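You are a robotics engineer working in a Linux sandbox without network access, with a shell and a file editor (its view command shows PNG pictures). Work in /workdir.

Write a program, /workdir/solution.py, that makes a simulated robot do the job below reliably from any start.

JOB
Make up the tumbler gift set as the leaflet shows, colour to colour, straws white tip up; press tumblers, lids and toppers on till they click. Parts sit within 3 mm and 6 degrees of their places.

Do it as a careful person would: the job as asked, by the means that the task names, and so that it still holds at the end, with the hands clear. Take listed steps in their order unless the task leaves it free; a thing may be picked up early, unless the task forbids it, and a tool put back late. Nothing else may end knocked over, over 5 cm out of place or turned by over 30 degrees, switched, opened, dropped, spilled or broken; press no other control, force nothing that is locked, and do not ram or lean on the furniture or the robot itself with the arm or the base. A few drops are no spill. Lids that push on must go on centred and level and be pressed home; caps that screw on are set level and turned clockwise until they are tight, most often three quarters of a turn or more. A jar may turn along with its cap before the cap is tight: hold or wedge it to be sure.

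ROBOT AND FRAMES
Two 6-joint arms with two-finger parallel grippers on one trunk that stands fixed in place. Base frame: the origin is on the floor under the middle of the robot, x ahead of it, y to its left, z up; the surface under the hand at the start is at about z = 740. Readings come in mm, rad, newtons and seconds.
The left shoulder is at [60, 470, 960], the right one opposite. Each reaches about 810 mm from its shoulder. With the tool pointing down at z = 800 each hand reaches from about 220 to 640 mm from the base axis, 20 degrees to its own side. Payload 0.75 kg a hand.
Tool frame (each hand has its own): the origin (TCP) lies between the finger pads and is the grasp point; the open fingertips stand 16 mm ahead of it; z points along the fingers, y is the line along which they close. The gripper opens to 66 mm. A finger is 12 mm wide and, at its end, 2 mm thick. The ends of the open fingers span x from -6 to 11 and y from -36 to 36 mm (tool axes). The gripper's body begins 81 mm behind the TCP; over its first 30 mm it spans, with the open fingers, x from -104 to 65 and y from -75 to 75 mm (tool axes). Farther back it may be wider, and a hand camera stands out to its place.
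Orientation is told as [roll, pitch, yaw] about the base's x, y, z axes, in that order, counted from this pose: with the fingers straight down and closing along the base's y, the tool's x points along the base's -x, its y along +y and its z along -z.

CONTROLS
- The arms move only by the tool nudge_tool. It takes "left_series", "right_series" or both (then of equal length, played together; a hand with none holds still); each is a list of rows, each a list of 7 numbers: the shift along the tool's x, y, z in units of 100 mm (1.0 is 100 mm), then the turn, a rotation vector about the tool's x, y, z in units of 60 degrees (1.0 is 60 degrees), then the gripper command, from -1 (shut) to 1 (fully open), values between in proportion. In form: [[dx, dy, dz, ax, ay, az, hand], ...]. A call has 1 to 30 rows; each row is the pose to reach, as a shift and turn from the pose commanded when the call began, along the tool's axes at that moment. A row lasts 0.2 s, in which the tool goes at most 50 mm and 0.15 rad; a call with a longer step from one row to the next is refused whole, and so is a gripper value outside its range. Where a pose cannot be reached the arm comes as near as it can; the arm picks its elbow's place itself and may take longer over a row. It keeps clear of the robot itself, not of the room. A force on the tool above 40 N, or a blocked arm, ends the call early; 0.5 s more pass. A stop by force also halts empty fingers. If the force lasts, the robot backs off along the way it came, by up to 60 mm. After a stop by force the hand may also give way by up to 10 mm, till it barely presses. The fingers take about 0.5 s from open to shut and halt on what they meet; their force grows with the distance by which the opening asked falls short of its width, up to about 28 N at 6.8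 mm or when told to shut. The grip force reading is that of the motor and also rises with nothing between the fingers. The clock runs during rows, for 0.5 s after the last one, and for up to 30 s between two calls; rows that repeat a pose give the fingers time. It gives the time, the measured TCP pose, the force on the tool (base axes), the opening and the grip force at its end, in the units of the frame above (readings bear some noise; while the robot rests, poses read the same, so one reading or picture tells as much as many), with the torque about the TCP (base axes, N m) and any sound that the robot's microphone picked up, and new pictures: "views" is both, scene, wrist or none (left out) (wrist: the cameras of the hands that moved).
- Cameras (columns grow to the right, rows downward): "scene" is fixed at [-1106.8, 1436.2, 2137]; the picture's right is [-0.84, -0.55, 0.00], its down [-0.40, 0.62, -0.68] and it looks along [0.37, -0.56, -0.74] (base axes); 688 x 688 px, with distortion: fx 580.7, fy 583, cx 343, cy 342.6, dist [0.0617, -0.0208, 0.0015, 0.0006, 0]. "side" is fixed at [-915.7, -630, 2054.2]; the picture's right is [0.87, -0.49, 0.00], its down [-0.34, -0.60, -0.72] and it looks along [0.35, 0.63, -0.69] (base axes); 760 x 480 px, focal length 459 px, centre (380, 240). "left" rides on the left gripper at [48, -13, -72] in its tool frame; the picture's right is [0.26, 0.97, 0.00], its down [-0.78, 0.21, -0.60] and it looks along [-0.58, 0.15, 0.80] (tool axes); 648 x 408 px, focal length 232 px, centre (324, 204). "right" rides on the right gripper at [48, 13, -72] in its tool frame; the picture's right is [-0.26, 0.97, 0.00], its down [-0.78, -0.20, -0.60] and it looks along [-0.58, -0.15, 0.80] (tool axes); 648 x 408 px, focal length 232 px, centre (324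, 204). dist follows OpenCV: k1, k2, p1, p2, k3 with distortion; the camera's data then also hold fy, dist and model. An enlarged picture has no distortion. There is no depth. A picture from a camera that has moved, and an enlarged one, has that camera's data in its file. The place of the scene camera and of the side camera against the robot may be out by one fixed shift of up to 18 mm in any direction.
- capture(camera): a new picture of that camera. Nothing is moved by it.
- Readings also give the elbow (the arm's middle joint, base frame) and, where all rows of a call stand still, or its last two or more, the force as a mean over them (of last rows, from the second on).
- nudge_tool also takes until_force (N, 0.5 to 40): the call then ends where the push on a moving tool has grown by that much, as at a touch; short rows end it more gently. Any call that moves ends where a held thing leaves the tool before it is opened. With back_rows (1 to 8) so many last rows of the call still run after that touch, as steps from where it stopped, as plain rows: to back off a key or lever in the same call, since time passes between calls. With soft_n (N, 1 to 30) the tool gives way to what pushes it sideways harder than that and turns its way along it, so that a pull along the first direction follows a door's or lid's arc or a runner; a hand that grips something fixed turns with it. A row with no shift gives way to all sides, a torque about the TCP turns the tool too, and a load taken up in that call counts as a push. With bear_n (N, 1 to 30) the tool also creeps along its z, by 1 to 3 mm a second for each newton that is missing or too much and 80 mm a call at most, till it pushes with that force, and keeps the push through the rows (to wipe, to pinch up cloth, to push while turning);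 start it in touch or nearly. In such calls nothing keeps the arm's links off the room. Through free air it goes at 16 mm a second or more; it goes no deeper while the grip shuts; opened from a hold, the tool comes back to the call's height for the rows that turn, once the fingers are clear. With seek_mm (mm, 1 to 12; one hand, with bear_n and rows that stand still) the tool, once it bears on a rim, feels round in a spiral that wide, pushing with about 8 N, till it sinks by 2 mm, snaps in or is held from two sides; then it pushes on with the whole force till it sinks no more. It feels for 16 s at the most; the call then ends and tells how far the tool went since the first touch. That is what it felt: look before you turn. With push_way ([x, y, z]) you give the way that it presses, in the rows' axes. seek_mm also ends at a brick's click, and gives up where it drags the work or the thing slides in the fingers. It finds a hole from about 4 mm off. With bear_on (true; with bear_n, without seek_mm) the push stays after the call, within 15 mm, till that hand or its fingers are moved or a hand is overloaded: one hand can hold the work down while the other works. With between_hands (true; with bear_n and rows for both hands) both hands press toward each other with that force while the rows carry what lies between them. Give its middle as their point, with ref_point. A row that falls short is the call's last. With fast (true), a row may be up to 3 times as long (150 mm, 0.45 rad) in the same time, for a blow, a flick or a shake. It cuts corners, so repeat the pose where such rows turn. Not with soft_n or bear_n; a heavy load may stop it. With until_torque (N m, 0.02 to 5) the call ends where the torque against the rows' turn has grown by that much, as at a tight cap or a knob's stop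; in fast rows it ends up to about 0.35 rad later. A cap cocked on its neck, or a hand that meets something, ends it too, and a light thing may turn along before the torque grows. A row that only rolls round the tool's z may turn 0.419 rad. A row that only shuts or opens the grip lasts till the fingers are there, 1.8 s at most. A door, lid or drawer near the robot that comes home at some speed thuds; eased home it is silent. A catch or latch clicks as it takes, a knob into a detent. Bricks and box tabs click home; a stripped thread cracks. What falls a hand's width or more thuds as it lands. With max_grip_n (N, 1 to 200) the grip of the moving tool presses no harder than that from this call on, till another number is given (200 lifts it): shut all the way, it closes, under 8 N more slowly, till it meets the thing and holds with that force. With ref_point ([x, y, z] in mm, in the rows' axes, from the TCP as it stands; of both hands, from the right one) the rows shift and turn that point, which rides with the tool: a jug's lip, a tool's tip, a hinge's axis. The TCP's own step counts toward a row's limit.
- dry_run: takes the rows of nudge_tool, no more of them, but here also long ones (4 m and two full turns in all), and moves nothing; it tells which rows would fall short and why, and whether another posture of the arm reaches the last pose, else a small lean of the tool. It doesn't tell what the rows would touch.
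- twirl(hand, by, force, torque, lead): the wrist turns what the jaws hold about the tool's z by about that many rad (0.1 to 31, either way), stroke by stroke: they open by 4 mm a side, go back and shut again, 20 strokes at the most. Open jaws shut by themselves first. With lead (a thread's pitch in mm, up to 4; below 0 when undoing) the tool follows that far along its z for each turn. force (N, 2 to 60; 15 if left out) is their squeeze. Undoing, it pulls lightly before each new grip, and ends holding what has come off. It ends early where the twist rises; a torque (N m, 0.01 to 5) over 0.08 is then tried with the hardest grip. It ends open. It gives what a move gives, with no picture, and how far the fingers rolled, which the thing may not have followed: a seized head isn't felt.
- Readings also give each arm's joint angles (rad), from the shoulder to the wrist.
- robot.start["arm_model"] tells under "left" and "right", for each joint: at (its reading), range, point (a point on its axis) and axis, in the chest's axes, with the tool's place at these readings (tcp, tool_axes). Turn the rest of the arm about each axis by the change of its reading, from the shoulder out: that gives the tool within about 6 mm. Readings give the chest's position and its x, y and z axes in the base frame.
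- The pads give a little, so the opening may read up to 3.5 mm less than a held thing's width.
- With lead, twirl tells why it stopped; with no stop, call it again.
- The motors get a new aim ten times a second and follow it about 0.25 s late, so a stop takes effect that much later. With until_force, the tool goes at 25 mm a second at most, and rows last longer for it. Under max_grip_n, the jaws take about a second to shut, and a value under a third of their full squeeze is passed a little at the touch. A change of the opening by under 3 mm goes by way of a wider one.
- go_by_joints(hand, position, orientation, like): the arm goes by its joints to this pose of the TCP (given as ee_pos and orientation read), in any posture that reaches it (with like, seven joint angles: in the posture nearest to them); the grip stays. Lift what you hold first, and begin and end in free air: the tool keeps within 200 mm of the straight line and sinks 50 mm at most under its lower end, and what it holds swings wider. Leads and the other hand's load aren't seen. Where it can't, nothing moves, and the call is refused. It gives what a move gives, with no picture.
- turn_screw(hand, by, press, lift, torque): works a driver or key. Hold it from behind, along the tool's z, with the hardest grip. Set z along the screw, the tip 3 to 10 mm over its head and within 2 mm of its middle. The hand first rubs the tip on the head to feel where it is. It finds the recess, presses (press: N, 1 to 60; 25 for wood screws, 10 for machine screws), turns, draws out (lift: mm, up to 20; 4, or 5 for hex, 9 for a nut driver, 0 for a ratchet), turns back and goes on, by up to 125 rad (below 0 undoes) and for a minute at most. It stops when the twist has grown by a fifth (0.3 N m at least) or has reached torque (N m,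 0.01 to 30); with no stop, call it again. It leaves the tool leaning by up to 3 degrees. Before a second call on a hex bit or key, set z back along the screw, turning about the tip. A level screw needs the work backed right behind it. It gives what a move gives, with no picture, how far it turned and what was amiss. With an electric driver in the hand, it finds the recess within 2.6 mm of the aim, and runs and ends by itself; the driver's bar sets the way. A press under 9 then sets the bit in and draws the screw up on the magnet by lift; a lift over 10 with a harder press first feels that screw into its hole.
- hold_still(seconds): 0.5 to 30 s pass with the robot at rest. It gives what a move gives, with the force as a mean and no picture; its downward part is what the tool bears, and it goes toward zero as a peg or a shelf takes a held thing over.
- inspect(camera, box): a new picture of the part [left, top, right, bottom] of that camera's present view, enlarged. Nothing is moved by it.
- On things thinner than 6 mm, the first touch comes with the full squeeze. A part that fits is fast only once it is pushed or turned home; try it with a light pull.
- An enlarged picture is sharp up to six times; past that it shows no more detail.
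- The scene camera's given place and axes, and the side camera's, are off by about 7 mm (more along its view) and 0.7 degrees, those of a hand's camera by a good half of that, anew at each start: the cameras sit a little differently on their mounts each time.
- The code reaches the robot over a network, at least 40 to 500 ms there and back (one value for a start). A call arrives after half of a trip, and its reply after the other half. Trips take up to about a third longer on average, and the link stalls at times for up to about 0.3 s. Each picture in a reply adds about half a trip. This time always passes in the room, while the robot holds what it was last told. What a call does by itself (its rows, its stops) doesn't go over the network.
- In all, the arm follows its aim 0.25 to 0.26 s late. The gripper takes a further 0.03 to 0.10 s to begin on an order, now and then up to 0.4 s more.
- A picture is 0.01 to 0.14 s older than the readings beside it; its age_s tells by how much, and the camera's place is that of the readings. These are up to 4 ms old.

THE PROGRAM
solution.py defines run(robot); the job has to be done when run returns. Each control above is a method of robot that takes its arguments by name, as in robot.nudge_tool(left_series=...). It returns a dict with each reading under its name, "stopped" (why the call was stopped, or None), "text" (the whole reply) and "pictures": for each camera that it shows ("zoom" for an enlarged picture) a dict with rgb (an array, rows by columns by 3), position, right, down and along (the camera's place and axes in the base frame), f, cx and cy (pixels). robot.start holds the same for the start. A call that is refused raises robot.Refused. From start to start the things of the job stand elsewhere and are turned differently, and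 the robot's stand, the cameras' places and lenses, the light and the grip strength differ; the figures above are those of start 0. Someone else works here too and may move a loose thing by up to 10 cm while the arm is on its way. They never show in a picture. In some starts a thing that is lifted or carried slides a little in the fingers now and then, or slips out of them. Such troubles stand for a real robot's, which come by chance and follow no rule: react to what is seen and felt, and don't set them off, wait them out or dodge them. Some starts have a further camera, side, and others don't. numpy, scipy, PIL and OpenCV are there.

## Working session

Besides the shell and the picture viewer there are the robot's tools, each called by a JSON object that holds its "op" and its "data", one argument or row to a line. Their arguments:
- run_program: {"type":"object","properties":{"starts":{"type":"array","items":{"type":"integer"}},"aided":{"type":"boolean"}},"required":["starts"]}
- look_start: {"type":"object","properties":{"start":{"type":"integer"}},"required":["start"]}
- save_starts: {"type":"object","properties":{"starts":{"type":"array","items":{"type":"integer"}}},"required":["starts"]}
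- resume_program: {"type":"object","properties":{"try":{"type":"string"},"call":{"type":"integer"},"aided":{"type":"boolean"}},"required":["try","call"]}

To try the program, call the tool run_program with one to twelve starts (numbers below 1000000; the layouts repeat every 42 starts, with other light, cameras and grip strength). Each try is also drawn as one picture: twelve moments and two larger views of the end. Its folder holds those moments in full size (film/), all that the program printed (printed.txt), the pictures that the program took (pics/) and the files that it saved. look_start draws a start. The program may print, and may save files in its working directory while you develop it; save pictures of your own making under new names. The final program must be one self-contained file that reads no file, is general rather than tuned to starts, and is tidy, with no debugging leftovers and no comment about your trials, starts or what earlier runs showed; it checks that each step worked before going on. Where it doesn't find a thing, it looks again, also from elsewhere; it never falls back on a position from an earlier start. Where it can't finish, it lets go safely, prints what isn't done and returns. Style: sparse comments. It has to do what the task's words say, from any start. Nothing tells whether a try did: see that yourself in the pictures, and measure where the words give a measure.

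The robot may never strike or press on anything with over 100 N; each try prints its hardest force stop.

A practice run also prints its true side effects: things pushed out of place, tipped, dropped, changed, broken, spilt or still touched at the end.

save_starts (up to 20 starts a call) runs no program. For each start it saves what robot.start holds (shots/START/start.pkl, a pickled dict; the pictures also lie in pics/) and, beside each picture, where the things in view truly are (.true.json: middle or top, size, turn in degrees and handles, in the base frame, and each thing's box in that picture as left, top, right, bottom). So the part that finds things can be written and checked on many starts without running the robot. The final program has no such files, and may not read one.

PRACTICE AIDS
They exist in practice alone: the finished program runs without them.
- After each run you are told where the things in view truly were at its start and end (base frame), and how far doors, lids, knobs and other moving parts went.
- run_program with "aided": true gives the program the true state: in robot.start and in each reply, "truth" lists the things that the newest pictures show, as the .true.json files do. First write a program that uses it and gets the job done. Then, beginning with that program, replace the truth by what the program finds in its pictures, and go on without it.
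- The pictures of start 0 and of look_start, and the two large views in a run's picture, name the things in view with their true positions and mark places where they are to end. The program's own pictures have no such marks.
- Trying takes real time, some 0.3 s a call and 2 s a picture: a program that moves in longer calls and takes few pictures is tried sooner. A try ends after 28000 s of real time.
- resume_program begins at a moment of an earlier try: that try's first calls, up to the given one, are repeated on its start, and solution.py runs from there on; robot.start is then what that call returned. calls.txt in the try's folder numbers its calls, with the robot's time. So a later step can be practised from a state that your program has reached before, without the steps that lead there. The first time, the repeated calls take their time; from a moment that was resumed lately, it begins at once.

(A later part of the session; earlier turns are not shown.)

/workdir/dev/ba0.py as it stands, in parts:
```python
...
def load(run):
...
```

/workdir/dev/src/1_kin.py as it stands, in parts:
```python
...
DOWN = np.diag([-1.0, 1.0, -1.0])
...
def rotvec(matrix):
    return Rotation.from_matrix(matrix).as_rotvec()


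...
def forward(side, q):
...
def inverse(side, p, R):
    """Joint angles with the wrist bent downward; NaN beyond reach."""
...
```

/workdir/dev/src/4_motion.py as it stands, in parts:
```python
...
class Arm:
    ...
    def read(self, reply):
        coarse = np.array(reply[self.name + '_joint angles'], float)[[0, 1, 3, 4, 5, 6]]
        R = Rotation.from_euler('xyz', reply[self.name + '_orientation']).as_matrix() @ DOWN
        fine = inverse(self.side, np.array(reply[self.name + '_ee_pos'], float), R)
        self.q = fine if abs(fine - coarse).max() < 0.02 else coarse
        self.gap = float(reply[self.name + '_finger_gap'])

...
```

```bash
cd /workdir/dev; cat > s2.py <<'E'
exec(open('/workdir/dev/lib.py').read())
np.set_printoptions(precision=1)
L=pickle.load(open('/workdir/runs/005_start3/log.pkl','rb'))
for n,k,o in L[3:]:
    if 'qc' not in o: continue
    R=Rotation.from_euler('xyz',o['left_orientation']).as_matrix()@DOWN; q=inverse(-1,np.array(o['left_ee_pos']),R); qr=np.array(o['left_joint angles'])[[0,1,3,4,5,6]]
    c=forward(-1,o['qc']['left'])
    print(o.get('tag'),'q-qc',1000*(q-o['qc']['left']),'fine-coarse',1000*(q-qr),'cart',np.array(o['left_ee_pos'])-c.p,1000*rotvec(c.R.T@R))
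E
python3 s2.py | sed 's/  */ /g' | head -64
```

```text
('ramp', 0) q-qc [ 4. 7.2 3. -3.9 5.5 8.2] fine-coarse [ 0.6 -0.5 1. -0.8 -1.7 2.9] cart [-2.5 0. -5.7] [-1. 15.6 -1.8]
('ramp', 4) q-qc [-0.2 6.9 5.4 -2.3 0.2 2.7] fine-coarse [ 0.4 1.2 -1.6 -1.2 0.1 1.4] cart [-0.9 1.4 -5.9] [-1.9 12.5 -1.1]
('ramp', 8) q-qc [-4.3 6.3 8.7 -1.3 -4.6 -3.2] fine-coarse [ 0.2 -0.4 1.8 0.7 -1.8 -0.5] cart [ 0.5 3. -6.4] [-3.2 10.4 0.4]
('ramp', 12) q-qc [-6.4 9.3 3.7 2.5 -0.9 -3. ] fine-coarse [ 0.2 -0.4 -0.3 -0.5 -0.1 0.7] cart [ 1.4 3.1 -6.5] [-1.7 12.1 -4.5]
('ramp', 16) q-qc [-2.5 8.8 2.9 -0.9 -0.8 0.7] fine-coarse [ 0.1 0.1 -1.1 0.1 -0.9 1.4] cart [ 0.4 1.7 -5.9] [-2.2 10.9 -2.3]
('ramp', 20) q-qc [-2.2 10. -0.5 -6.9 1.5 2.3] fine-coarse [-1.6 -0.7 -0.5 2.2 0.3 -2. ] cart [ 1.2 1.9 -5.4] [-6.3 10.7 0.7]
('ramp', 24) q-qc [-5. 8.2 0.8 -3.7 0.6 0.8] fine-coarse [-0.4 0.4 -0.2 -1.7 -0.6 0.5] cart [ 1.8 2.8 -4.8] [-5.3 9.2 -2.7]
('ramp', 28) q-qc [-3.3 8.3 3.4 -5. 5.5 2.4] fine-coarse [ 0.3 -1.5 1.4 0. -1.6 1.1] cart [ 0.1 3.4 -6.2] [-5.9 16.9 -2. ]
('ramp', 32) q-qc [-4.2 5.9 5.4 -7.4 -0.3 0.3] fine-coarse [ 0.3 0.1 0.4 1.7 -0.4 -1.1] cart [ 1.1 3.6 -5.1] [-7.7 10.6 1. ]
('ramp', 36) q-qc [-5.6 2.7 11.1 -3.3 -5.3 -2.2] fine-coarse [ 0.9 -0.1 1.1 -1.3 -1.5 -0.5] cart [ 0.8 4.2 -5. ] [-5.3 8. -0.8]
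('ramp', 40) q-qc [-6.2 4. 8.1 -3.1 1. -3.6] fine-coarse [ 0.4 -0.7 2.1 1. -1.2 0.1] cart [ 0.7 4.6 -5.1] [-5.6 12.6 -0.2]
('ramp', 44) q-qc [-7.3 2.5 10. 3.6 -1.1 -9.2] fine-coarse [-1.7 -1.3 1. 3.7 0.7 -3.5] cart [ 0.4 4.4 -4.7] [-1.2 11. -0.4]
('ramp', 48) q-qc [-6.5 5.5 11.2 0.6 1.2 -5.8] fine-coarse [ 0.1 -1.3 1.3 0.7 -2. 0.9] cart [-0.4 5.2 -6.9] [-3.6 17.5 -1.1]
('ramp', 44) q-qc [-2.4 9.1 16.7 1.4 -4.7 -1. ] fine-coarse [ 0.2 -1.7 2.7 1.5 -2.9 -0.3] cart [ -2.5 4.1 -10.3] [-1.9 20.9 -2.8]
('ramp', 40) q-qc [ 1.9 13.9 18.6 3.3 4.8 4.1] fine-coarse [ 0.4 -0.9 0.6 -0.6 -1.4 0.8] cart [ -6.2 4.1 -14.3] [-0.1 37.3 -5.3]
('ramp', 36) q-qc [ 5. 17.6 17.1 -5.5 3.5 9.3] fine-coarse [ 0.6 -1.1 0.1 -1.4 0.4 2. ] cart [ -6.1 3.4 -15.8] [-4.9 38. -1.3]
('ramp', 32) q-qc [ 2.5 21.7 17.3 3.3 -0.7 1.5] fine-coarse [ 0.1 -1.1 1.3 1.4 -1.8 0.2] cart [ -5.6 3. -17.8] [ 0.5 38.5 -2.1]
('ramp', 28) q-qc [ 4.7 25.3 19.2 -2.1 -6.6 6.3] fine-coarse [ 1.2 0.5 1.2 -3. -1.7 3. ] cart [ -5.6 2.4 -20.1] [-2.1 37.9 -1. ]
('ramp', 24) q-qc [ 1.3 28.7 18.7 5.1 2.7 0.3] fine-coarse [ 0.9 -0. 1.7 -0.8 -1.5 2. ] cart [ -6.2 4.1 -22.6] [ 1.2 50.2 -3.3]
('ramp', 20) q-qc [ 2.9 30.6 19.8 0.8 2.2 1.4] fine-coarse [ 0.5 -1.1 0.9 -1.1 -1. 2.1] cart [ -6.5 4. -24.1] [-0.9 52.7 0.4]
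('ramp', 16) q-qc [ 2.8 32.1 17.1 4.7 4.6 -0.3] fine-coarse [-0.6 -1.6 1.1 -1.2 -2.6 2.4] cart [ -6.5 3.2 -24.3] [ 2.1 53.9 -0.7]
('ramp', 12) q-qc [ 4.1 33.3 17.4 2.5 3.4 0.8] fine-coarse [ 0.6 -0.4 1.4 1.6 -2.7 -0.5] cart [ -6.6 2.8 -25.1] [ 1.5 54.2 0.9]
('ramp', 8) q-qc [ 1.6 36.5 9.7 6.9 11. -3.2] fine-coarse [-0.8 -1.3 1.7 2. -0.1 -0.5] cart [ -5.5 2.6 -24.8] [ 3.8 57.4 -0.3]
('ramp', 4) q-qc [ 4.1 34.6 12.1 2.7 10.8 -1.1] fine-coarse [-0.3 -0.2 0.1 0.8 0.6 -0.4] cart [ -6.3 2.3 -24.7] [ 2.4 57.5 3. ]
('ramp', 0) q-qc [ 6.2 34.3 14.4 -2.3 8.9 3.2] fine-coarse [ 0.8 0.6 -0.6 -1.3 -0.3 3.9] cart [ -6.7 2. -25.4] [ 0.4 57.6 4.4]
('ramp', -4) q-qc [ 4.7 36.1 12.1 -1. 9.4 2.4] fine-coarse [ 1.3 0.4 -0.8 -1.9 0.2 4.1] cart [ -5.8 2. -25.7] [ 1. 57.6 3. ]
('ramp', -8) q-qc [ 8.3 34.1 16.3 -5.3 8.4 6. ] fine-coarse [ 0.9 -0.7 0.3 -2.3 -1.8 3.7] cart [ -7.2 1.4 -26.1] [ 0.2 58.5 5.9]
('ramp', -12) q-qc [ 5.1 32.6 14.9 1.3 4.1 -0.7] fine-coarse [-0.3 -1.2 1.9 2.3 -1.1 -2. ] cart [ -5.6 1.1 -24.5] [ 3.6 51.5 4.9]
('ramp', -16) q-qc [ 4.4 35.9 14. 7.2 8.5 -3.9] fine-coarse [ 1. 0.1 -1. 1.3 0.4 -0.2] cart [ -6.2 1. -26.6] [ 7.6 58.3 3.2]
('ramp', -20) q-qc [ 5.5 35.5 16.4 6. 7.4 -2. ] fine-coarse [-1. -1.3 1.5 -0.9 -0.8 0.7] cart [ -6.7 0.8 -27.3] [ 7.8 59.1 3.2]
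('ramp', -24) q-qc [ 3.7 34.6 16.5 0.5 2.8 -3.2] fine-coarse [-0.7 -0.2 2.5 0.6 -2.4 -0.5] cart [ -4.8 1.4 -26.4] [ 3.8 53.7 7.1]
('ramp', -28) q-qc [ 1.1 33.9 13.7 6.5 6.1 -6.9] fine-coarse [-0.3 0.1 -1.3 0.6 -0.1 -0.2] cart [ -4.1 1.6 -25.4] [ 6.6 53.4 4.1]
('ramp', -32) q-qc [ 2.6 31.3 19.2 5.5 2.9 -2.5] fine-coarse [ 0.2 -1.5 0.2 -1.5 -0.3 2.2] cart [ -5. 1.5 -25.9] [ 7.1 53.1 1.9]
('ramp', -36) q-qc [ 4.6 35.8 12.3 0.8 9.7 -1.1] fine-coarse [ 0.2 1. 0.3 0.9 -0.4 -0.4] cart [ -4.8 0.6 -26.5] [ 5.6 57.4 5.8]
('ramp', -40) q-qc [ 3.9 33.7 15. 2.7 7.7 0.3] fine-coarse [ 0.4 -0. 1.1 -1.2 -1.5 2. ] cart [ -4.7 0.8 -26.3] [ 6.8 56.1 2.4]
('ramp', -44) q-qc [ 3.7 30.6 18.7 7.7 4.7 -3.3] fine-coarse [ 0.3 -0.1 1.7 1.8 -3.5 0.4] cart [ -5.3 0.5 -25.8] [10.3 53.5 2.1]
('ramp', -48) q-qc [ 6.3 34.8 13.8 2. 11.7 2.2] fine-coarse [-0.1 0. -0.2 -1. -1.4 2.9] cart [ -5.5 -0.3 -27.1] [ 8.6 59.7 3.3]
('ramp', -44) q-qc [ 2. 29.9 9.6 -6.8 4.1 6.7] fine-coarse [-0.5 -0.8 -0.3 -0.7 -0.1 1.4] cart [ -1.7 1.2 -21.6] [-0.7 43.5 1.5]
('ramp', -40) q-qc [-1.3 25. 7.2 -8.3 8.9 4.8] fine-coarse [ 0.2 0.3 1.2 -3.2 -2.3 3.5] cart [ -0.6 3.1 -18.2] [-4.3 41.1 1.6]
('ramp', -36) q-qc [-3.8 21.3 5.4 -3. 0.9 1.1] fine-coarse [ 0.8 0.6 0.4 0.1 -0.2 1.8] cart [ 0.9 2.6 -14.5] [-2.8 27.8 -1. ]
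('ramp', -32) q-qc [-3.5 17.7 1. -3.2 6.5 4.6] fine-coarse [ 1.1 1. 0.1 -1.2 0.4 2.3] cart [ 0.9 2.5 -11.3] [-3.3 25.5 -4.5]
('ramp', -28) q-qc [-7.4 12.8 1.9 8.7 -0. -6.3] fine-coarse [-0.9 0. 1. 0.8 -2.2 0.4] cart [ 1.8 2.5 -8.1] [ 2. 14.9 -6. ]
('ramp', -24) q-qc [-3.6 10.3 2.2 -0.9 -2.4 1.9] fine-coarse [-0. -0.5 0.2 0.2 -0.6 0.6] cart [ 1.4 1.6 -6.4] [-2.2 10.1 -3.9]
('ramp', -20) q-qc [-3.4 9.7 2.5 -2. 9. 2.8] fine-coarse [-0.8 -0. 1.6 0.1 -1.2 0.5] cart [-0.1 3. -7.5] [-3. 21.3 -3.9]
('ramp', -16) q-qc [-5.1 9.6 1.5 0.9 7.3 -2.9] fine-coarse [-0.5 -0.2 0.5 2. -0.9 -1.2] cart [ 0.7 3.1 -6.8] [-2. 18.5 -1.9]
('ramp', -12) q-qc [-4.3 8.7 1. -4.1 1.8 1.4] fine-coarse [-0.7 -0. 1. 0.9 -2.3 0.1] cart [ 1.6 2.6 -5.5] [-5. 11.6 -1.8]
('ramp', -8) q-qc [-6.1 6.5 3.3 -1.1 -1.2 0.9] fine-coarse [-0.5 -0.3 1.4 -1. -1.4 0.6] cart [ 1.9 3.1 -4.8] [-3.9 8.7 -5.2]
('ramp', -4) q-qc [-5.8 11.3 -1. 4.6 5.2 -4.1] fine-coarse [-1.2 -0.4 0.1 -0.3 -0.9 0.6] cart [ 1.2 2.5 -6.5] [ 0. 15.7 -4.3]
('ramp', 0) q-qc [-4.8 7.2 4.7 1.5 0.7 -2.6] fine-coarse [ 0.8 -0.6 0.7 0.6 0.5 -0.9] cart [ 0.6 2.8 -5.9] [-1.5 12.6 -2.6]
('still', 1) q-qc [-4.3 7.4 5.5 1.3 0.7 -2. ] fine-coarse [ 1.2 -0.4 -0.5 0.3 0.5 -0.3] cart [ 0.3 2.8 -6.3] [-1.5 13.6 -2.6]
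('still', 1) q-qc [-4.5 7.7 6.8 1.4 -0.9 -2.1] fine-coarse [-0.9 -0.1 0.8 0.4 -1. -0.4] cart [ 0.3 2.9 -6.8] [-1.5 13.6 -2.6]
('still', 2) q-qc [-3.8 8.2 6.3 0.9 1.1 -1.2] fine-coarse [-0.2 0.4 -1.7 -0. 0.9 0.5] cart [-0.1 2.8 -7.1] [-1.5 15.6 -2.6]
('still', 4) q-qc [-3.2 9.3 7.6 0.5 0.6 -0.4] fine-coarse [ 0.4 -0.4 -0.4 -0.4 0.5 1.3] cart [-0.5 2.8 -8.2] [-1.5 17.6 -2.6]
('still', 8) q-qc [-1.9 10.5 8.2 -1. 0.9 2.8] fine-coarse [ 1.6 -0.3 -0.7 -2. 0.7 3.5] cart [-1. 2.6 -9.1] [-2. 19.6 -3.5]
None q-qc [ -3.4 6.8 24.2 -12.3 1.1 12.9] fine-coarse [ 0.1 0.2 0.3 -2.4 -0.2 2.4] cart [ -2.7 7.4 -13.4] [-11.6 31.7 -7.7]
('plain', 0) q-qc [-1.1 38.9 -8.9 6.2 6.5 -1.7] fine-coarse [ 0.5 0.1 -0.9 0.3 1.3 2. ] cart [ 0.2 -0.5 -19. ] [ 3. 36.6 -3.6]
```

```bash
cd /workdir; ls; ls dev dev/src; wc -l dev/src/*.py dev/*.py; cat dev/build.sh; cat dev/src/1_kin.py
```

```text
dev
lay.py
pics
runs
shots
solution.py
start0
dev:
004_start3.poses
004_start8.poses
ba0.py
base.py
build.sh
dbg.py
e2.py
e3.py
e4.py
fake.py
fing0.py
fing1.py
lib.py
m1.py
mont.py
ov0.py
s1.py
s2.py
src
t1.py
t2.py
t3.py
t4.py
t5.py
t6.py
t7.py
v1.py
vis0.py

dev/src:
1_kin.py
2_vision.py
4_motion.py
5_job.py
   176 dev/src/1_kin.py
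   467 dev/src/2_vision.py
   164 dev/src/4_motion.py
   375 dev/src/5_job.py
   103 dev/ba0.py
    81 dev/base.py
    51 dev/dbg.py
    27 dev/e2.py
    17 dev/e3.py
    21 dev/e4.py
    36 dev/fake.py
    47 dev/fing0.py
    41 dev/fing1.py
    27 dev/lib.py
    10 dev/m1.py
    15 dev/mont.py
    22 dev/ov0.py
     9 dev/s1.py
     8 dev/s2.py
    11 dev/t1.py
    20 dev/t2.py
    16 dev/t3.py
    30 dev/t4.py
     9 dev/t5.py
    32 dev/t6.py
    23 dev/t7.py
    32 dev/v1.py
    65 dev/vis0.py
  1935 total
#!/bin/bash
cd /workdir; cat dev/src/*.py dev/dbg.py $@ > solution.py; python3 -c "import ast;ast.parse(open('solution.py').read())"
"""Make up the tumbler gift set: boots, tumblers, lids, straws and toppers, colour to colour.

One Kalman filter holds the arms' calibration and the pose of every part. It is fed by fitting
the parts' outlines to the pictures of the hand cameras, and every grasp and fit is steered by it.
"""
import itertools
from collections import namedtuple

import cv2
import numpy as np
from scipy.spatial.transform import Rotation

# ---------------------------------------------------------------- geometry (mm, rad, N)

TABLE = 740.0
TRAY_FLOOR = 744.0
UP = np.array([0.0, 0.0, 1.0])
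DOWN = np.diag([-1.0, 1.0, -1.0])
DEG = np.pi / 180


def norm(v):
    return np.linalg.norm(v, axis=-1)


def unit(v):
    return v / np.maximum(norm(v), 1e-9)[..., None]


def ramp(x, low, high):
    return np.clip((x - low) / (high - low), 0, 1)


def rotation(vector):
    return Rotation.from_rotvec(vector).as_matrix()


def rotvec(matrix):
    return Rotation.from_matrix(matrix).as_rotvec()


def spin(axis, angle):
    angle = np.asarray(angle, float)
    i, j = (axis + 1) % 3, (axis + 2) % 3
    m = np.zeros(angle.shape + (3, 3))
    m[..., axis, axis] = 1
    m[..., i, i] = m[..., j, j] = np.cos(angle)
    m[..., j, i] = np.sin(angle)
    m[..., i, j] = -np.sin(angle)
    return m


def swing(a, b):
    """The least rotation that takes direction a to direction b."""
    axis = np.cross(a, b)
    return rotation(unit(axis) * np.arctan2(norm(axis), a @ b))


def attitude(yaw, tilt):
    """Tool axes with level jaws; a positive tilt leans the hand towards its camera."""
    return spin(2, yaw) @ spin(1, -np.asarray(tilt)) @ DOWN


def carried(twists, arm):
    """Twists (6 by n) told about a point that lies `arm` farther on."""
    moved = twists.copy()
    moved[:3] += np.cross(twists[3:].T, arm).T
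    return moved


# ---------------------------------------------------------------- the arms

UPPER_ARM, FOREARM, HAND = np.hypot(300, 59.55), 300.0, 199.8
CRANK = np.arctan2(59.55, 300)
LOWEST = np.array([-3.0, -1.75, 0.1, -2.95, 0.24, -2.95])
HIGHEST = np.array([3.0, 1.2, 3.05, 2.95, 2.12, 2.95])
GRIP = np.array([3.5, 0.0, 12.0])

Chain = namedtuple('Chain', 'p R elbow wrist axes')


def shoulder(side):
    return np.array([60.0, -470.0 * side, 960.0])


def forward(side, q):
    waist = spin(2, side * q[..., 0])
    elbow = shoulder(side) + (waist @ spin(1, q[..., 1] + CRANK))[..., 2] * UPPER_ARM
    forearm = waist @ spin(1, q[..., 1] + q[..., 2])
    wrist = elbow + forearm[..., 2] * FOREARM
    rolled = forearm @ spin(2, side * q[..., 3])
    R = rolled @ spin(1, q[..., 4]) @ spin(2, side * q[..., 5])
    axes = np.stack([side * waist[..., 2], waist[..., 1], waist[..., 1],
                     side * forearm[..., 2], rolled[..., 1], side * R[..., 2]], -2)
    return Chain(wrist + R[..., 2] * HAND, R, elbow, wrist, axes)


def inverse(side, p, R):
    """Joint angles with the wrist bent downward; NaN beyond reach."""
    d = p - R[..., 2] * HAND - shoulder(side)
    span = norm(d)
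    span = np.where((span > 60) & (span < UPPER_ARM + FOREARM - 0.2), span, np.nan)
    heading = np.arctan2(d[..., 1], d[..., 0])
    slope = np.arctan2(norm(d[..., :2]), d[..., 2])
    upper = slope - np.arccos((UPPER_ARM ** 2 + span ** 2 - FOREARM ** 2) / (2 * UPPER_ARM * span))
    fore = slope + np.arccos((FOREARM ** 2 + span ** 2 - UPPER_ARM ** 2) / (2 * FOREARM * span))
    m = np.swapaxes(spin(2, heading) @ spin(1, fore), -1, -2) @ R
    return np.stack([side * heading, upper - CRANK, fore - upper + CRANK,
                     side * np.arctan2(m[..., 1, 2], m[..., 0, 2]),
                     np.arccos(np.clip(m[..., 2, 2], -1, 1)),
                     side * np.arctan2(m[..., 2, 1], -m[..., 2, 0])], -1)


def within_limits(q):
    return ((q >= LOWEST) & (q <= HIGHEST)).all(-1)


def levers(side, chain, point):
    """How a point of the hand moves with each joint (... by 6 by 3)."""
    base = np.broadcast_to(shoulder(side), chain.p.shape)
    pivots = np.stack([base, base, chain.elbow] + [chain.wrist] * 3, -2)
    return np.cross(chain.axes, point[..., None, :] - pivots)


def gravity(side, q, payload=0.0):
    """Torque of the arm's weight about each joint, in N m."""
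    chain = forward(side, q)
    hand = chain.wrist + chain.R @ np.array([-15.0, 0.0, 90.0])
    masses = ((0.8, (shoulder(side) + 2 * chain.elbow) / 3, 2),
              (0.74, 0.4 * chain.elbow + 0.6 * chain.wrist, 3), (0.7, hand, 6), (payload, chain.p, 6))
    return sum(-0.00981 * kg * levers(side, chain, centre)[..., 2] * (np.arange(6) < joints)
               for kg, centre, joints in masses)


def camera_mount(side):
    along = unit(np.array([-0.5768, -0.1528 * side, 0.8025]))
    right = np.array([-0.256 * side, 0.9667, 0.0])
    right = unit(right - along * (right @ along))
    return np.array([48.0, 12.7 * side, -72.0]), np.stack([right, np.cross(along, right), along], 1)


# Cross-sections of a finger (x from, x to, y from, y to, z) and the hand's blocks, in tool axes.
FINGER = np.array([[-2, 8, 0, 2.5, 16], [-12.5, 15, 2.5, 15, -14], [-23, 32, 5, 24, -42],
                   [-27, 29, 4, 25, -55], [-23, 18, 3, 26, -81]])
FINGER_EDGES = (((-1.81, 0, 16), (-12.31, 2.88, -14), (-1, -1, 0)),
                ((-1.81, 0, 16), (7.9, 0, 15.9), (0, -1, 1)),
                ((7.87, 2.36, 16), (12.06, 10.61, -4), (1, 1, 1)))


def hand_blocks(side):
    return (((-30, 25), (-75, 75), (-105, -81)), ((-30, 25), (-30, 30), (-210, -105)),
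            ((-106, -60), (-24, 24), (-135, -92)), ((-60, -30), (-15, 15), (-135, -105)),
            ((25, 66), (13 * side - 12, 13 * side + 12), (-98, -68)))


def finger_hulls(gap):
    rings = [[[(x, k * (gap / 2 + y), s[4]) for x in s[:2] for y in s[2:4]] for s in FINGER] for k in (1, -1)]
    return [np.array(a + b) for finger in rings for a, b in zip(finger, finger[1:])]


def finger_points(gap):
    heights = np.r_[np.arange(16, -15, -5), np.arange(-24, -82, -9)]
    sections = np.stack([np.interp(-heights, -FINGER[:, 4], column) for column in FINGER.T], 1)
    return np.array([(x, k * (gap / 2 + y), s[4]) for s in sections for k in (1, -1)
                     for x, y in ((s[0], s[2]), (s[1], s[2]), (s[0], s[3]), (s[1], s[3]),
                                  (s[:2].mean(), s[3]))])


def block_points(side):
    points = []
    for block in hand_blocks(side):
        ticks = [np.linspace(a, b, int((b - a) / 20) + 2) for a, b in block]
        points += [p for p in itertools.product(*ticks) if any(c in ends for c, ends in zip(p, block))]
    return np.array(points)
```

```bash
cd /workdir; cat dev/src/2_vision.py
```

```text
# ---------------------------------------------------------------- the parts

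COLOURS = ('pink', 'teal', 'purple')
HUES = {'pink': (326, 21), 'teal': (177, 19), 'purple': (259, 22), 'wood': (26, 13), 'yellow': (49, 12)}
RING_PITCH = 86.0

# A part is a stack of tubes about its axis, told from the middle of its underside.
Piece = namedtuple('Piece', 'paint bore radius foot top bevel_foot bevel_top x', defaults=(0.0, 0.0, 0.0))


def pieces_of(kind, colour):
    if kind == 'stand':
        return [Piece(c, 31.2, 35.3, 22, 30, x=RING_PITCH * (i - 1)) for i, c in enumerate(colour)]
    return {
        'boot': [Piece(colour, 0, 30, 0, 26, 1.5, 0.3)],
        'tumbler': [Piece('swirl', 0, 26.5, 0, 126, 1.5), Piece('plain', 24.3, 26.5, 126, 130),
                    Piece('mouth', 0, 24.3, 129.9, 130)],
        'lid': [Piece(colour, 0, 27, 7.5, 18), Piece('hidden', 0, 24, 0, 7.5)],
        'socket': [Piece('hidden', 5, 8, 0, 30)],
        'straw': [Piece(colour, 0, 4, 0, 145), Piece('plain', 0, 4, 145, 165)],
        'topper': [Piece(colour, 0, 8.5, 0, 12), Piece(colour, 0, 11.1, 12, 21.5, 1.5, 1.5),
                   Piece('yellow', 0, 4, 21.5, 24.5, 0, 1.5)],
    }[kind]


class Thing:
    def __init__(self, kind, colour, index):
        self.kind, self.colour = kind, colour
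        self.slot = slice(index, index + 6)
        self.pieces = pieces_of(kind, colour)
        self.height = max(piece.top for piece in self.pieces)
        self.radius = max(piece.radius for piece in self.pieces)
        self.p = self.R = None
        self.holder = None
        self.seated = False

    def __str__(self):
        return self.kind if self.kind == 'stand' else f'{self.colour} {self.kind}'


def piece_outline(piece, eye, spacing):
    """Points and outward normals of a piece's silhouette, seen from `eye` in the part's frame."""
    r, a, b = piece.radius, piece.bevel_foot, piece.bevel_top
    corners = [(piece.bore, piece.foot), (r - a, piece.foot), (r, piece.foot + a),
               (r, piece.top - b), (r - b, piece.top), (piece.bore, piece.top)]
    if piece.paint in COLOURS and piece.bore:
        corners[-1:] = [(piece.bore + 1.5, piece.top), (piece.bore, piece.top - 1.5)]
    corners = np.array(list(dict.fromkeys(corners)), float)
    faces = unit((np.roll(corners, -1, 0) - corners)[:, ::-1] * [1, -1])
    centre = np.array([piece.x, 0, 0])
    eye = eye - centre
    angles = np.linspace(0, 2 * np.pi, int(np.clip(2 * np.pi * r / spacing, 16, 72)), endpoint=False)
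    radial = np.stack([np.cos(angles), np.sin(angles), 0 * angles], 1)
    points, normals = [], []
    for i, (reach, z) in enumerate(corners):
        if reach > 0:
            ring = reach * radial + z * UP
            before, after = (f[0] * radial + f[1] * UP for f in (faces[i - 1], faces[i]))
            s, t = ((eye - ring) * before).sum(1), ((eye - ring) * after).sum(1)
            points.append(ring[s * t < 0])
            normals.append((before * abs(t)[:, None] + after * abs(s)[:, None])[s * t < 0])
    length = piece.top - b - piece.foot - a
    if norm(eye[:2]) > r + 1 and length > 2:
        count = int(np.clip(length / spacing, 1, 30))
        heights = piece.foot + a + (np.arange(count) + 0.5) * length / count
        for way in (1, -1):
            angle = np.arctan2(eye[1], eye[0]) + way * np.arccos(r / norm(eye[:2]))
            out = np.array([np.cos(angle), np.sin(angle), 0])
            points.append(r * out + np.outer(heights, UP))
            normals.append(np.tile(out, (count, 1)))
    return np.concatenate(points) + centre, unit(np.concatenate(normals))


def first_hits(eye, rays, tubes):
    """Index of the tube that each ray meets first, or -1."""
    centre = np.array([p + R[:, 0] * piece.x for _, piece, p, R in tubes])
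    axis = np.array([R[:, 2] for *_, R in tubes])
    bore, radius, foot, top = np.array([piece[1:5] for _, piece, *_ in tubes], float).T
    offset = eye - centre
    height, climb = (offset * axis).sum(1), rays @ axis.T + 1e-12
    a, b = 1 - climb ** 2 + 1e-12, rays @ offset.T - height * climb
    c = (offset ** 2).sum(1) - height ** 2
    ends = (foot - height) / climb, (top - height) / climb
    with np.errstate(invalid='ignore'):
        outer, inner = (np.sqrt(b * b - a * (c - r ** 2)) for r in (radius, bore))
        enter = np.maximum(np.minimum(*ends), (-b - outer) / a)
        leave = np.minimum(np.maximum(*ends), (-b + outer) / a)
        enter = np.where(abs(enter * a + b) < inner, (-b + inner) / a, enter)
        enter = np.where((enter < leave) & (enter > 0), enter, np.inf)
    return np.where(np.isfinite(enter.min(1)), enter.argmin(1), -1)


# ---------------------------------------------------------------- pictures


def tint(image, colour):
    a = image[..., 0] - (image[..., 1] + image[..., 2]) / 2
    b = (image[..., 1] - image[..., 2]) * 0.866
    chroma = np.hypot(a, b)
    hue, width = HUES[colour]
    off = abs((np.arctan2(b, a) / DEG - hue + 180) % 360 - 180)
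    return ramp(off, 1.3 * width, 0.7 * width) * ramp(chroma / (image.max(-1) + 1), 0.15, 0.3) * ramp(chroma, 6, 14)


def white_balance(rgb):
    image = rgb.astype(np.float32)
    high, low = image.max(2), image.min(2)
    grey = image[(high > 90) & (high < 245) & (high - low < 0.25 * high)]
    if len(grey) < 500:
        return np.ones(3, np.float32)
    return 1 / np.median(grey / grey.mean(1, keepdims=True), 0)


def sample(image, uv):
    uv = uv.astype(np.float32)
    return cv2.remap(image, uv[..., 0], uv[..., 1], cv2.INTER_LINEAR, borderMode=cv2.BORDER_REPLICATE)


class View:
    """A hand camera's picture. The filter keeps its place p and axes R up to date."""

    def __init__(self, arm, picture):
        self.arm, self.q = arm, arm.q.copy()
        self.image = picture['rgb'].astype(np.float32) * arm.balance
        self.f = picture['f']
        self.centre = np.array([picture['cx'], picture['cy']]) - 0.5
        self.p = self.R = self.free = None
        self.tints = {}

    def tint(self, colour):
        if colour not in self.tints:
            self.tints[colour] = tint(cv2.GaussianBlur(self.image, (0, 0), 0.7), colour).astype(np.float32)
        return self.tints[colour]

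    def depth(self, points):
        return (points - self.p) @ self.R[:, 2]

    def project(self, points):
        d = (points - self.p) @ self.R
        return self.centre + self.f * d[..., :2] / np.maximum(d[..., 2:], 1)

    def mask(self, hulls):
        """Mark as hidden what is dark and lies where the hands should be."""
        hands = np.zeros(self.image.shape[:2], np.uint8)
        for hull in hulls:
            if self.depth(hull).max() > 10:
                corners = np.clip(self.project(hull), -20000, 20000).astype(np.int32)
                cv2.fillConvexPoly(hands, cv2.convexHull(corners), 1)
        smooth = cv2.blur(self.image, (3, 3))
        hidden = cv2.dilate(hands, np.ones((5, 5))) & (smooth.max(2) < 85) & (np.ptp(smooth, axis=2) < 40)
        hidden[[0, -1]] = hidden[:, [0, -1]] = 1
        self.free = 1 - cv2.dilate(hidden, np.ones((9, 9))).astype(np.float32)

    def sees(self, points):
        points = np.atleast_2d(points)
        return (sample(self.free, self.project(points)[None])[0] > 0.99) & (self.depth(points) > 20)

    def edges(self, uv, normal, paint, colour, window):
        """Offsets along the normals to the best edge of that paint, and where one was found."""
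        steps = np.arange(-window - 3, window + 3.1, 0.5)
        lines = uv[:, None] + steps[:, None] * normal[:, None]
        tangent = (normal[:, ::-1] * [1, -1])[:, None]
        strip = sum(sample(self.image, lines + k * tangent) for k in (-1, 0, 1)) / 3
        change = strip[:, 2:] - strip[:, :-2]
        rise = change.mean(2)
        whole = np.sqrt(((change - rise[..., None]) ** 2).sum(2) + 0.3 * rise ** 2)
        strength, inside = whole[:, 5:-5], strip[:, 2:-10].max(2)
        if paint in HUES:
            own = tint(strip, paint)
            score = np.maximum(own[:, 3:-9], own[:, 1:-11]) * (1 - np.minimum(own[:, 11:-1], own[:, 12:]))
        elif paint in ('mouth', 'finger'):
            strength = np.maximum(rise[:, 5:-5], 0) / 2
            score = ramp(inside, 130, 70) ** 2 if paint == 'mouth' else ramp(inside, 80, 50)
        else:
            score = 1 / (1 + (whole[:, 10:] / 5) ** 2)
            if paint == 'swirl':
                score = score * (1 - tint(strip[:, 11:-1], colour))
        score = score * strength * np.exp(-0.5 * (steps[6:-6] / window) ** 2)
        score[:, 1:-1] *= (strength[:, 1:-1] >= strength[:, 2:]) & (strength[:, 1:-1] >= strength[:, :-2])
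        best, rows = score[:, 1:-1].argmax(1) + 1, np.arange(len(uv))
        a, b, c = (strength[rows, best + k] for k in (-1, 0, 1))
        return steps[6:-6][best] + 0.25 * np.clip((a - c) / (a - 2 * b + c - 1e-6), -1, 1), score[rows, best] > 2.5

    def best_shift(self, uv, normal, field, spread, width):
        """The shift in the picture that puts `field` inside an outline and not outside it."""
        reach = min(3 * np.sqrt(np.linalg.eigvalsh(spread)[-1]) + 1, 60)
        ticks = np.linspace(-reach, reach, 2 * int(min(reach, 20)) + 1)
        shifts = np.stack(np.meshgrid(ticks, ticks), -1).reshape(-1, 2)
        width = max(width, 0.6 * (ticks[1] - ticks[0]))
        field = cv2.GaussianBlur(field, (0, 0), 0.6 * width)
        points = uv + shifts[:, None]
        score = (sample(field, points - width * normal) - sample(field, points + width * normal)).mean(1)
        unlikely = (shifts @ np.linalg.inv(spread + np.eye(2)) * shifts).sum(1)
        return shifts[(score - 0.008 * unlikely).argmax()]


# ---------------------------------------------------------------- the filter

ARM_SPREAD = np.r_[np.array([0.8, 0.8, 0.8, 2.5, 2.5, 3.0]) * DEG, np.array([0.1, 0.15, 0.4, 0.4]) * DEG,
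                   4, 4, 4, [0.25 * DEG] * 3, [0.9] * 3, [0.18 * DEG] * 3]
OFFSET, FLEX, MOUNT, DRIFT = slice(0, 6), slice(6, 10), slice(10, 16), slice(16, 22)

Outline = namedtuple('Outline', 'paint points normals')
Fit = namedtuple('Fit', 'seen share surprise')


def matches(fit):
    return fit.seen >= 8 and fit.share > 0.45 and fit.surprise < 40


class World:
    """Each arm's joint offsets, flex, camera mount and drift, and the pose of every thing."""

    def __init__(self, arms):
        self.arms = arms
        self.things = []
        self.x = np.zeros(2 * len(ARM_SPREAD))
        self.P = np.diag(np.tile(ARM_SPREAD, 2) ** 2)
        self.drifted_at = {arm: arm.q for arm in arms}

    def add(self, kind, colour):
        thing = Thing(kind, colour, len(self.x))
        self.x, self.P = np.pad(self.x, (0, 6)), np.pad(self.P, (0, 6))
        self.things.append(thing)
        return thing

    def known(self):
        return [thing for thing in self.things if thing.p is not None]

    def part(self, arm, which):
        start = self.arms.index(arm) * len(ARM_SPREAD)
        return slice(start + which.start, start + which.stop)

    def bend(self, arm, q):
        load = gravity(arm.side, q)
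        return self.x[self.part(arm, OFFSET)] + load * np.pad(self.x[self.part(arm, FLEX)], 1)

    def chain(self, arm, q):
        """Where the arm truly is when its joints read q."""
        chain = forward(arm.side, q + self.bend(arm, q))
        drift = self.x[self.part(arm, DRIFT)]
        return chain._replace(p=chain.p + drift[:3], R=rotation(drift[3:]) @ chain.R)

    def tool(self, arm):
        return self.chain(arm, arm.q)[:2]

    def joints(self, arm, p, R):
        """The readings at which the tool truly has this pose."""
        drift = self.x[self.part(arm, DRIFT)]
        true = inverse(arm.side, p - drift[:3], rotation(-drift[3:]) @ R)
        return true - self.bend(arm, true - self.bend(arm, true))

    def camera(self, arm, q):
        p, R = self.chain(arm, q)[:2]
        place, axes = camera_mount(arm.side)
        mount = self.x[self.part(arm, MOUNT)]
        return p + R @ (place + mount[:3]), R @ rotation(mount[3:]) @ axes

    def local(self, thing):
        change = self.x[thing.slot]
        return thing.p + change[:3], rotation(change[3:]) @ thing.R

    def pose(self, thing):
        p, R = self.local(thing)
        if thing.holder:
            at, axes = self.tool(thing.holder)
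            return at + axes @ p, axes @ R
        return p, R

    def point(self, thing, height):
        p, R = self.pose(thing)
        return p + R[:, 2] * height

    def put(self, thing, p, R, spread, holder=None, pivot=0.0):
        """Start a thing's estimate afresh, in the base frame or in the holder's tool frame."""
        thing.p, thing.R, thing.holder = np.array(p, float), R, holder
        self.x[thing.slot] = self.P[thing.slot] = self.P[:, thing.slot] = 0
        self.loosen(thing, spread, pivot)

    def loosen(self, thing, spread, pivot=0.0):
        twists = carried(np.diag(np.array(spread, float) * [1, 1, 1, DEG, DEG, DEG]), -pivot * thing.R[:, 2])
        self.P[thing.slot, thing.slot] += twists @ twists.T

    def drift(self, arm, q, at_least=0.0):
        """The part of the arm's error that no model holds is renewed as the arm moves."""
        before, now = forward(arm.side, self.drifted_at[arm]), forward(arm.side, q)
        way = norm(now.p - before.p) + 200 * norm(rotvec(now.R @ before.R.T))
        keep = np.exp(-max(way + 4, at_least) / 250)
        part = self.part(arm, DRIFT)
        self.x[part] *= keep
        self.P[part] *= keep
        self.P[:, part] *= keep
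        self.P[part, part] += np.diag(ARM_SPREAD[DRIFT] ** 2) * (1 - keep ** 2)
        self.drifted_at[arm] = q

    def hand_twists(self, arm, q, point):
        chain = self.chain(arm, q)
        joints = np.vstack([levers(arm.side, chain, point).T, chain.axes.T])
        twists = np.zeros((6, len(self.x)))
        twists[:, self.part(arm, OFFSET)] = joints
        twists[:, self.part(arm, FLEX)] = (joints * gravity(arm.side, q))[:, 1:5]
        twists[:, self.part(arm, DRIFT)] = carried(np.eye(6), point - chain.p)
        return twists, np.kron(np.eye(2), chain.R)

    def twists(self, view, thing, point):
        """How a thing (None: the camera's own fingers) moves against the camera with the state."""
        twists, turned = self.hand_twists(view.arm, view.q, point)
        twists = -twists * (thing is not None)
        twists[:, self.part(view.arm, MOUNT)] = -carried(turned, point - view.p)
        if thing and thing.holder:
            hand, turned = self.hand_twists(thing.holder, thing.holder.q, point)
            twists += hand
            twists[:, thing.slot] = turned
        elif thing:
            twists[:, thing.slot] = np.eye(6)
        return twists

    def aim(self, view):
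        view.p, view.R = self.camera(view.arm, view.q)

    def view(self, arm, picture):
        view = View(arm, picture)
        self.aim(view)
        hulls = []
        for other in self.arms:
            chain = self.chain(other, other.q)
            parts = finger_hulls(other.gap)
            if other is not arm:
                parts += [np.array(list(itertools.product(*block))) for block in hand_blocks(other.side)]
            hulls += [chain.p + part @ chain.R.T for part in parts]
        view.mask(hulls)
        return view

    def outlines(self, view, thing):
        """The stretches of a thing's silhouette that nothing hides and that stand out."""
        tubes = [(other, piece, *pose) for other in self.known() for pose in [self.pose(other)]
                 for piece in other.pieces]
        shades = np.array([other.colour if piece.paint == 'swirl' else piece.paint
                           for other, piece, *_ in tubes] + [''])
        found = []
        for i, (other, piece, p, R) in enumerate(tubes):
            if other is not thing or piece.paint == 'hidden':
                continue
            pixel = max(view.depth(p + R @ [piece.x, 0, (piece.foot + piece.top) / 2]), 40) / view.f
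            if piece.paint == 'plain' and pixel > 0.8 or piece.radius < 3 * pixel:
                continue
            points, normals = piece_outline(piece, (view.p - p) @ R, 5 * pixel)
            points, normals = p + points @ R.T, normals @ R.T
            inner, outer = (first_hits(view.p, unit(points + k * normals - view.p), tubes)
                            for k in (-1.0, max(1.5, 3 * pixel)))
            keep = view.sees(points) & (inner == i) & (shades[outer] != shades[i])
            if piece.paint == 'swirl':
                keep &= shades[outer] != 'plain'
            if keep.any():
                found.append(Outline(piece.paint, points[keep], normals[keep]))
        return found

    def finger_outlines(self, view):
        p, R = self.chain(view.arm, view.q)[:2]
        found = []
        for (a, b, out), way in itertools.product(FINGER_EDGES, (1, -1)):
            a, b = (p + R @ ((np.array(end) + [0, view.arm.gap / 2, 0]) * [1, way, 1]) for end in (a, b))
            normal = unit(np.cross(a - view.p, b - view.p))
            normal *= np.sign(normal @ R @ (np.array(out) * [1, way, 1]))
            found.append(Outline('finger', a + np.outer(np.linspace(0.12, 0.88, 8), b - a), np.tile(normal, (8, 1))))
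        return found

    def fit(self, view, thing, keep=True):
        """Fit a thing's outline to a picture; a fit that matches updates the filter."""
        before = self.x.copy()
        result, update = Fit(0, 0.0, 0.0), None
        for window in (None, 4, 2.5, 2):
            self.aim(view)
            outlines = self.outlines(view, thing) if thing else self.finger_outlines(view)
            seen = sum(len(o.points) for o in outlines)
            if seen < 6:
                result = Fit(seen, 0.0, 0.0)
                break
            origin = self.pose(thing)[0] if thing else view.p
            twists = self.twists(view, thing, origin)
            spread = twists @ self.P @ twists.T
            rows = self.edge_rows(view, thing, outlines, origin, spread, window)
            if rows is None:
                continue
            information, pull, share = solve_edges(rows, spread, twists @ (self.x - before))
            gain = np.linalg.inv(np.eye(6) + information @ spread)
            self.x = before + self.P @ twists.T @ gain @ pull
            result = Fit(seen, share, gain @ pull @ spread @ gain @ pull)
            update = self.P @ twists.T, gain @ information
        if keep and matches(result):
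            self.P = self.P - update[0] @ update[1] @ update[0].T
            self.P = (self.P + self.P.T) / 2
        else:
            self.x = before
        self.aim(view)
        return result

    def edge_rows(self, view, thing, outlines, origin, spread, window):
        """For each outline: offsets in pixels, their gradients, validity and pixels per mm."""
        rows = []
        for paint, points, normals in outlines:
            uv, normal = view.project(points), unit((normals @ view.R)[:, :2])
            d = (points - view.p) @ view.R
            scale = view.f / np.median(d[:, 2])
            slope = np.c_[normal, -(normal * d[:, :2]).sum(1) / d[:, 2]] * view.f / d[:, 2:] @ view.R.T
            gradient = np.c_[slope, np.cross(points - origin, slope)]
            if window:
                offsets, found = view.edges(uv, normal, paint, thing and thing.colour, window * max(1, scale / 2.5))
            elif paint in COLOURS + ('swirl', 'mouth') and len(uv) >= 6:
                across = scale * view.R[:, :2].T @ carried(np.eye(6), points.mean(0) - origin)[:3]
                shift = view.best_shift(uv, normal, shade_field(view, paint, thing.colour, scale),
                                        across @ spread @ across.T, 1.2 if thing.kind == 'stand' else 2.0)
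                offsets, found, scale = normal @ shift, np.ones(len(uv), bool), 2 * scale + 6
            else:
                continue
            rows.append((offsets, gradient, found, scale))
        return rows or None

    def find_mount(self, view):
        """Place the camera on its hand by the edges of the open fingers."""
        ticks = np.arange(-14, 14.1, 1.5)
        shifts = np.array(list(itertools.product(ticks, repeat=3)))
        R = self.chain(view.arm, view.q).R
        dark = cv2.GaussianBlur(ramp(view.image.max(2), 95, 55).astype(np.float32), (0, 0), 1.5)
        score = -0.013 * (shifts ** 2).sum(1)
        for _, points, normals in self.finger_outlines(view):
            uv, normal = view.project(points - (shifts @ R.T)[:, None]), unit((normals @ view.R)[:, :2])
            score += (sample(dark, uv - 3 * normal) - sample(dark, uv + 3 * normal)).sum(1)
        self.x[self.part(view.arm, MOUNT)][:3] += shifts[score.argmax()]
        return matches(self.fit(view, None))


def shade_field(view, paint, colour, scale):
    if paint == 'mouth':
        high, low = view.image.max(2), view.image.min(2)
        return (ramp(high, 125, 85) * ramp(high - low, 30, 15)).astype(np.float32)
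    if paint == 'swirl':
        size = 2 * int(5 * scale) + 3
        return cv2.morphologyEx(view.tint(colour), cv2.MORPH_CLOSE, np.ones((size, size), np.uint8))
    return view.tint(paint)


def solve_edges(rows, spread, moved):
    """Robustly boil edge offsets down to information on the relative pose.

    Each outline may be a little off as a whole and a little fat or thin.
    """
    offsets, gradient, found = (np.concatenate([row[k] for row in rows]) for k in range(3))
    group = np.concatenate([np.full(len(row[0]), i) for i, row in enumerate(rows)])
    scales = np.array([row[3] for row in rows])
    slack = np.c_[0.12 * gradient[:, :3], (0.25 + 0.08 * scales)[group]]
    slack = (slack[:, None] * np.eye(len(rows))[group][..., None]).reshape(len(group), -1)
    design, wanted = np.c_[gradient, slack], offsets + gradient @ moved
    tolerance = np.maximum(0.9, 0.3 * scales)[group]
    base = found / (0.55 * tolerance) ** 2 / np.maximum(1, np.bincount(group) / 14)[group]
    misfit = offsets / 2
    for _ in range(4):
        weight = base / (1 + (misfit / tolerance) ** 2) ** 2
        square, pull = design.T @ (design * weight[:, None]), design.T @ (weight * wanted)
        loose = np.linalg.inv(square[6:, 6:] + np.eye(slack.shape[1]))
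        information = square[:6, :6] - square[:6, 6:] @ loose @ square[6:, :6]
        firm = pull[:6] - square[:6, 6:] @ loose @ pull[6:]
        step = spread @ np.linalg.solve(np.eye(6) + information @ spread, firm)
        misfit = wanted - design @ np.r_[step, loose @ (pull[6:] - square[6:, :6] @ step)]
    return information, firm, (found & (abs(misfit) < tolerance)).mean()
```

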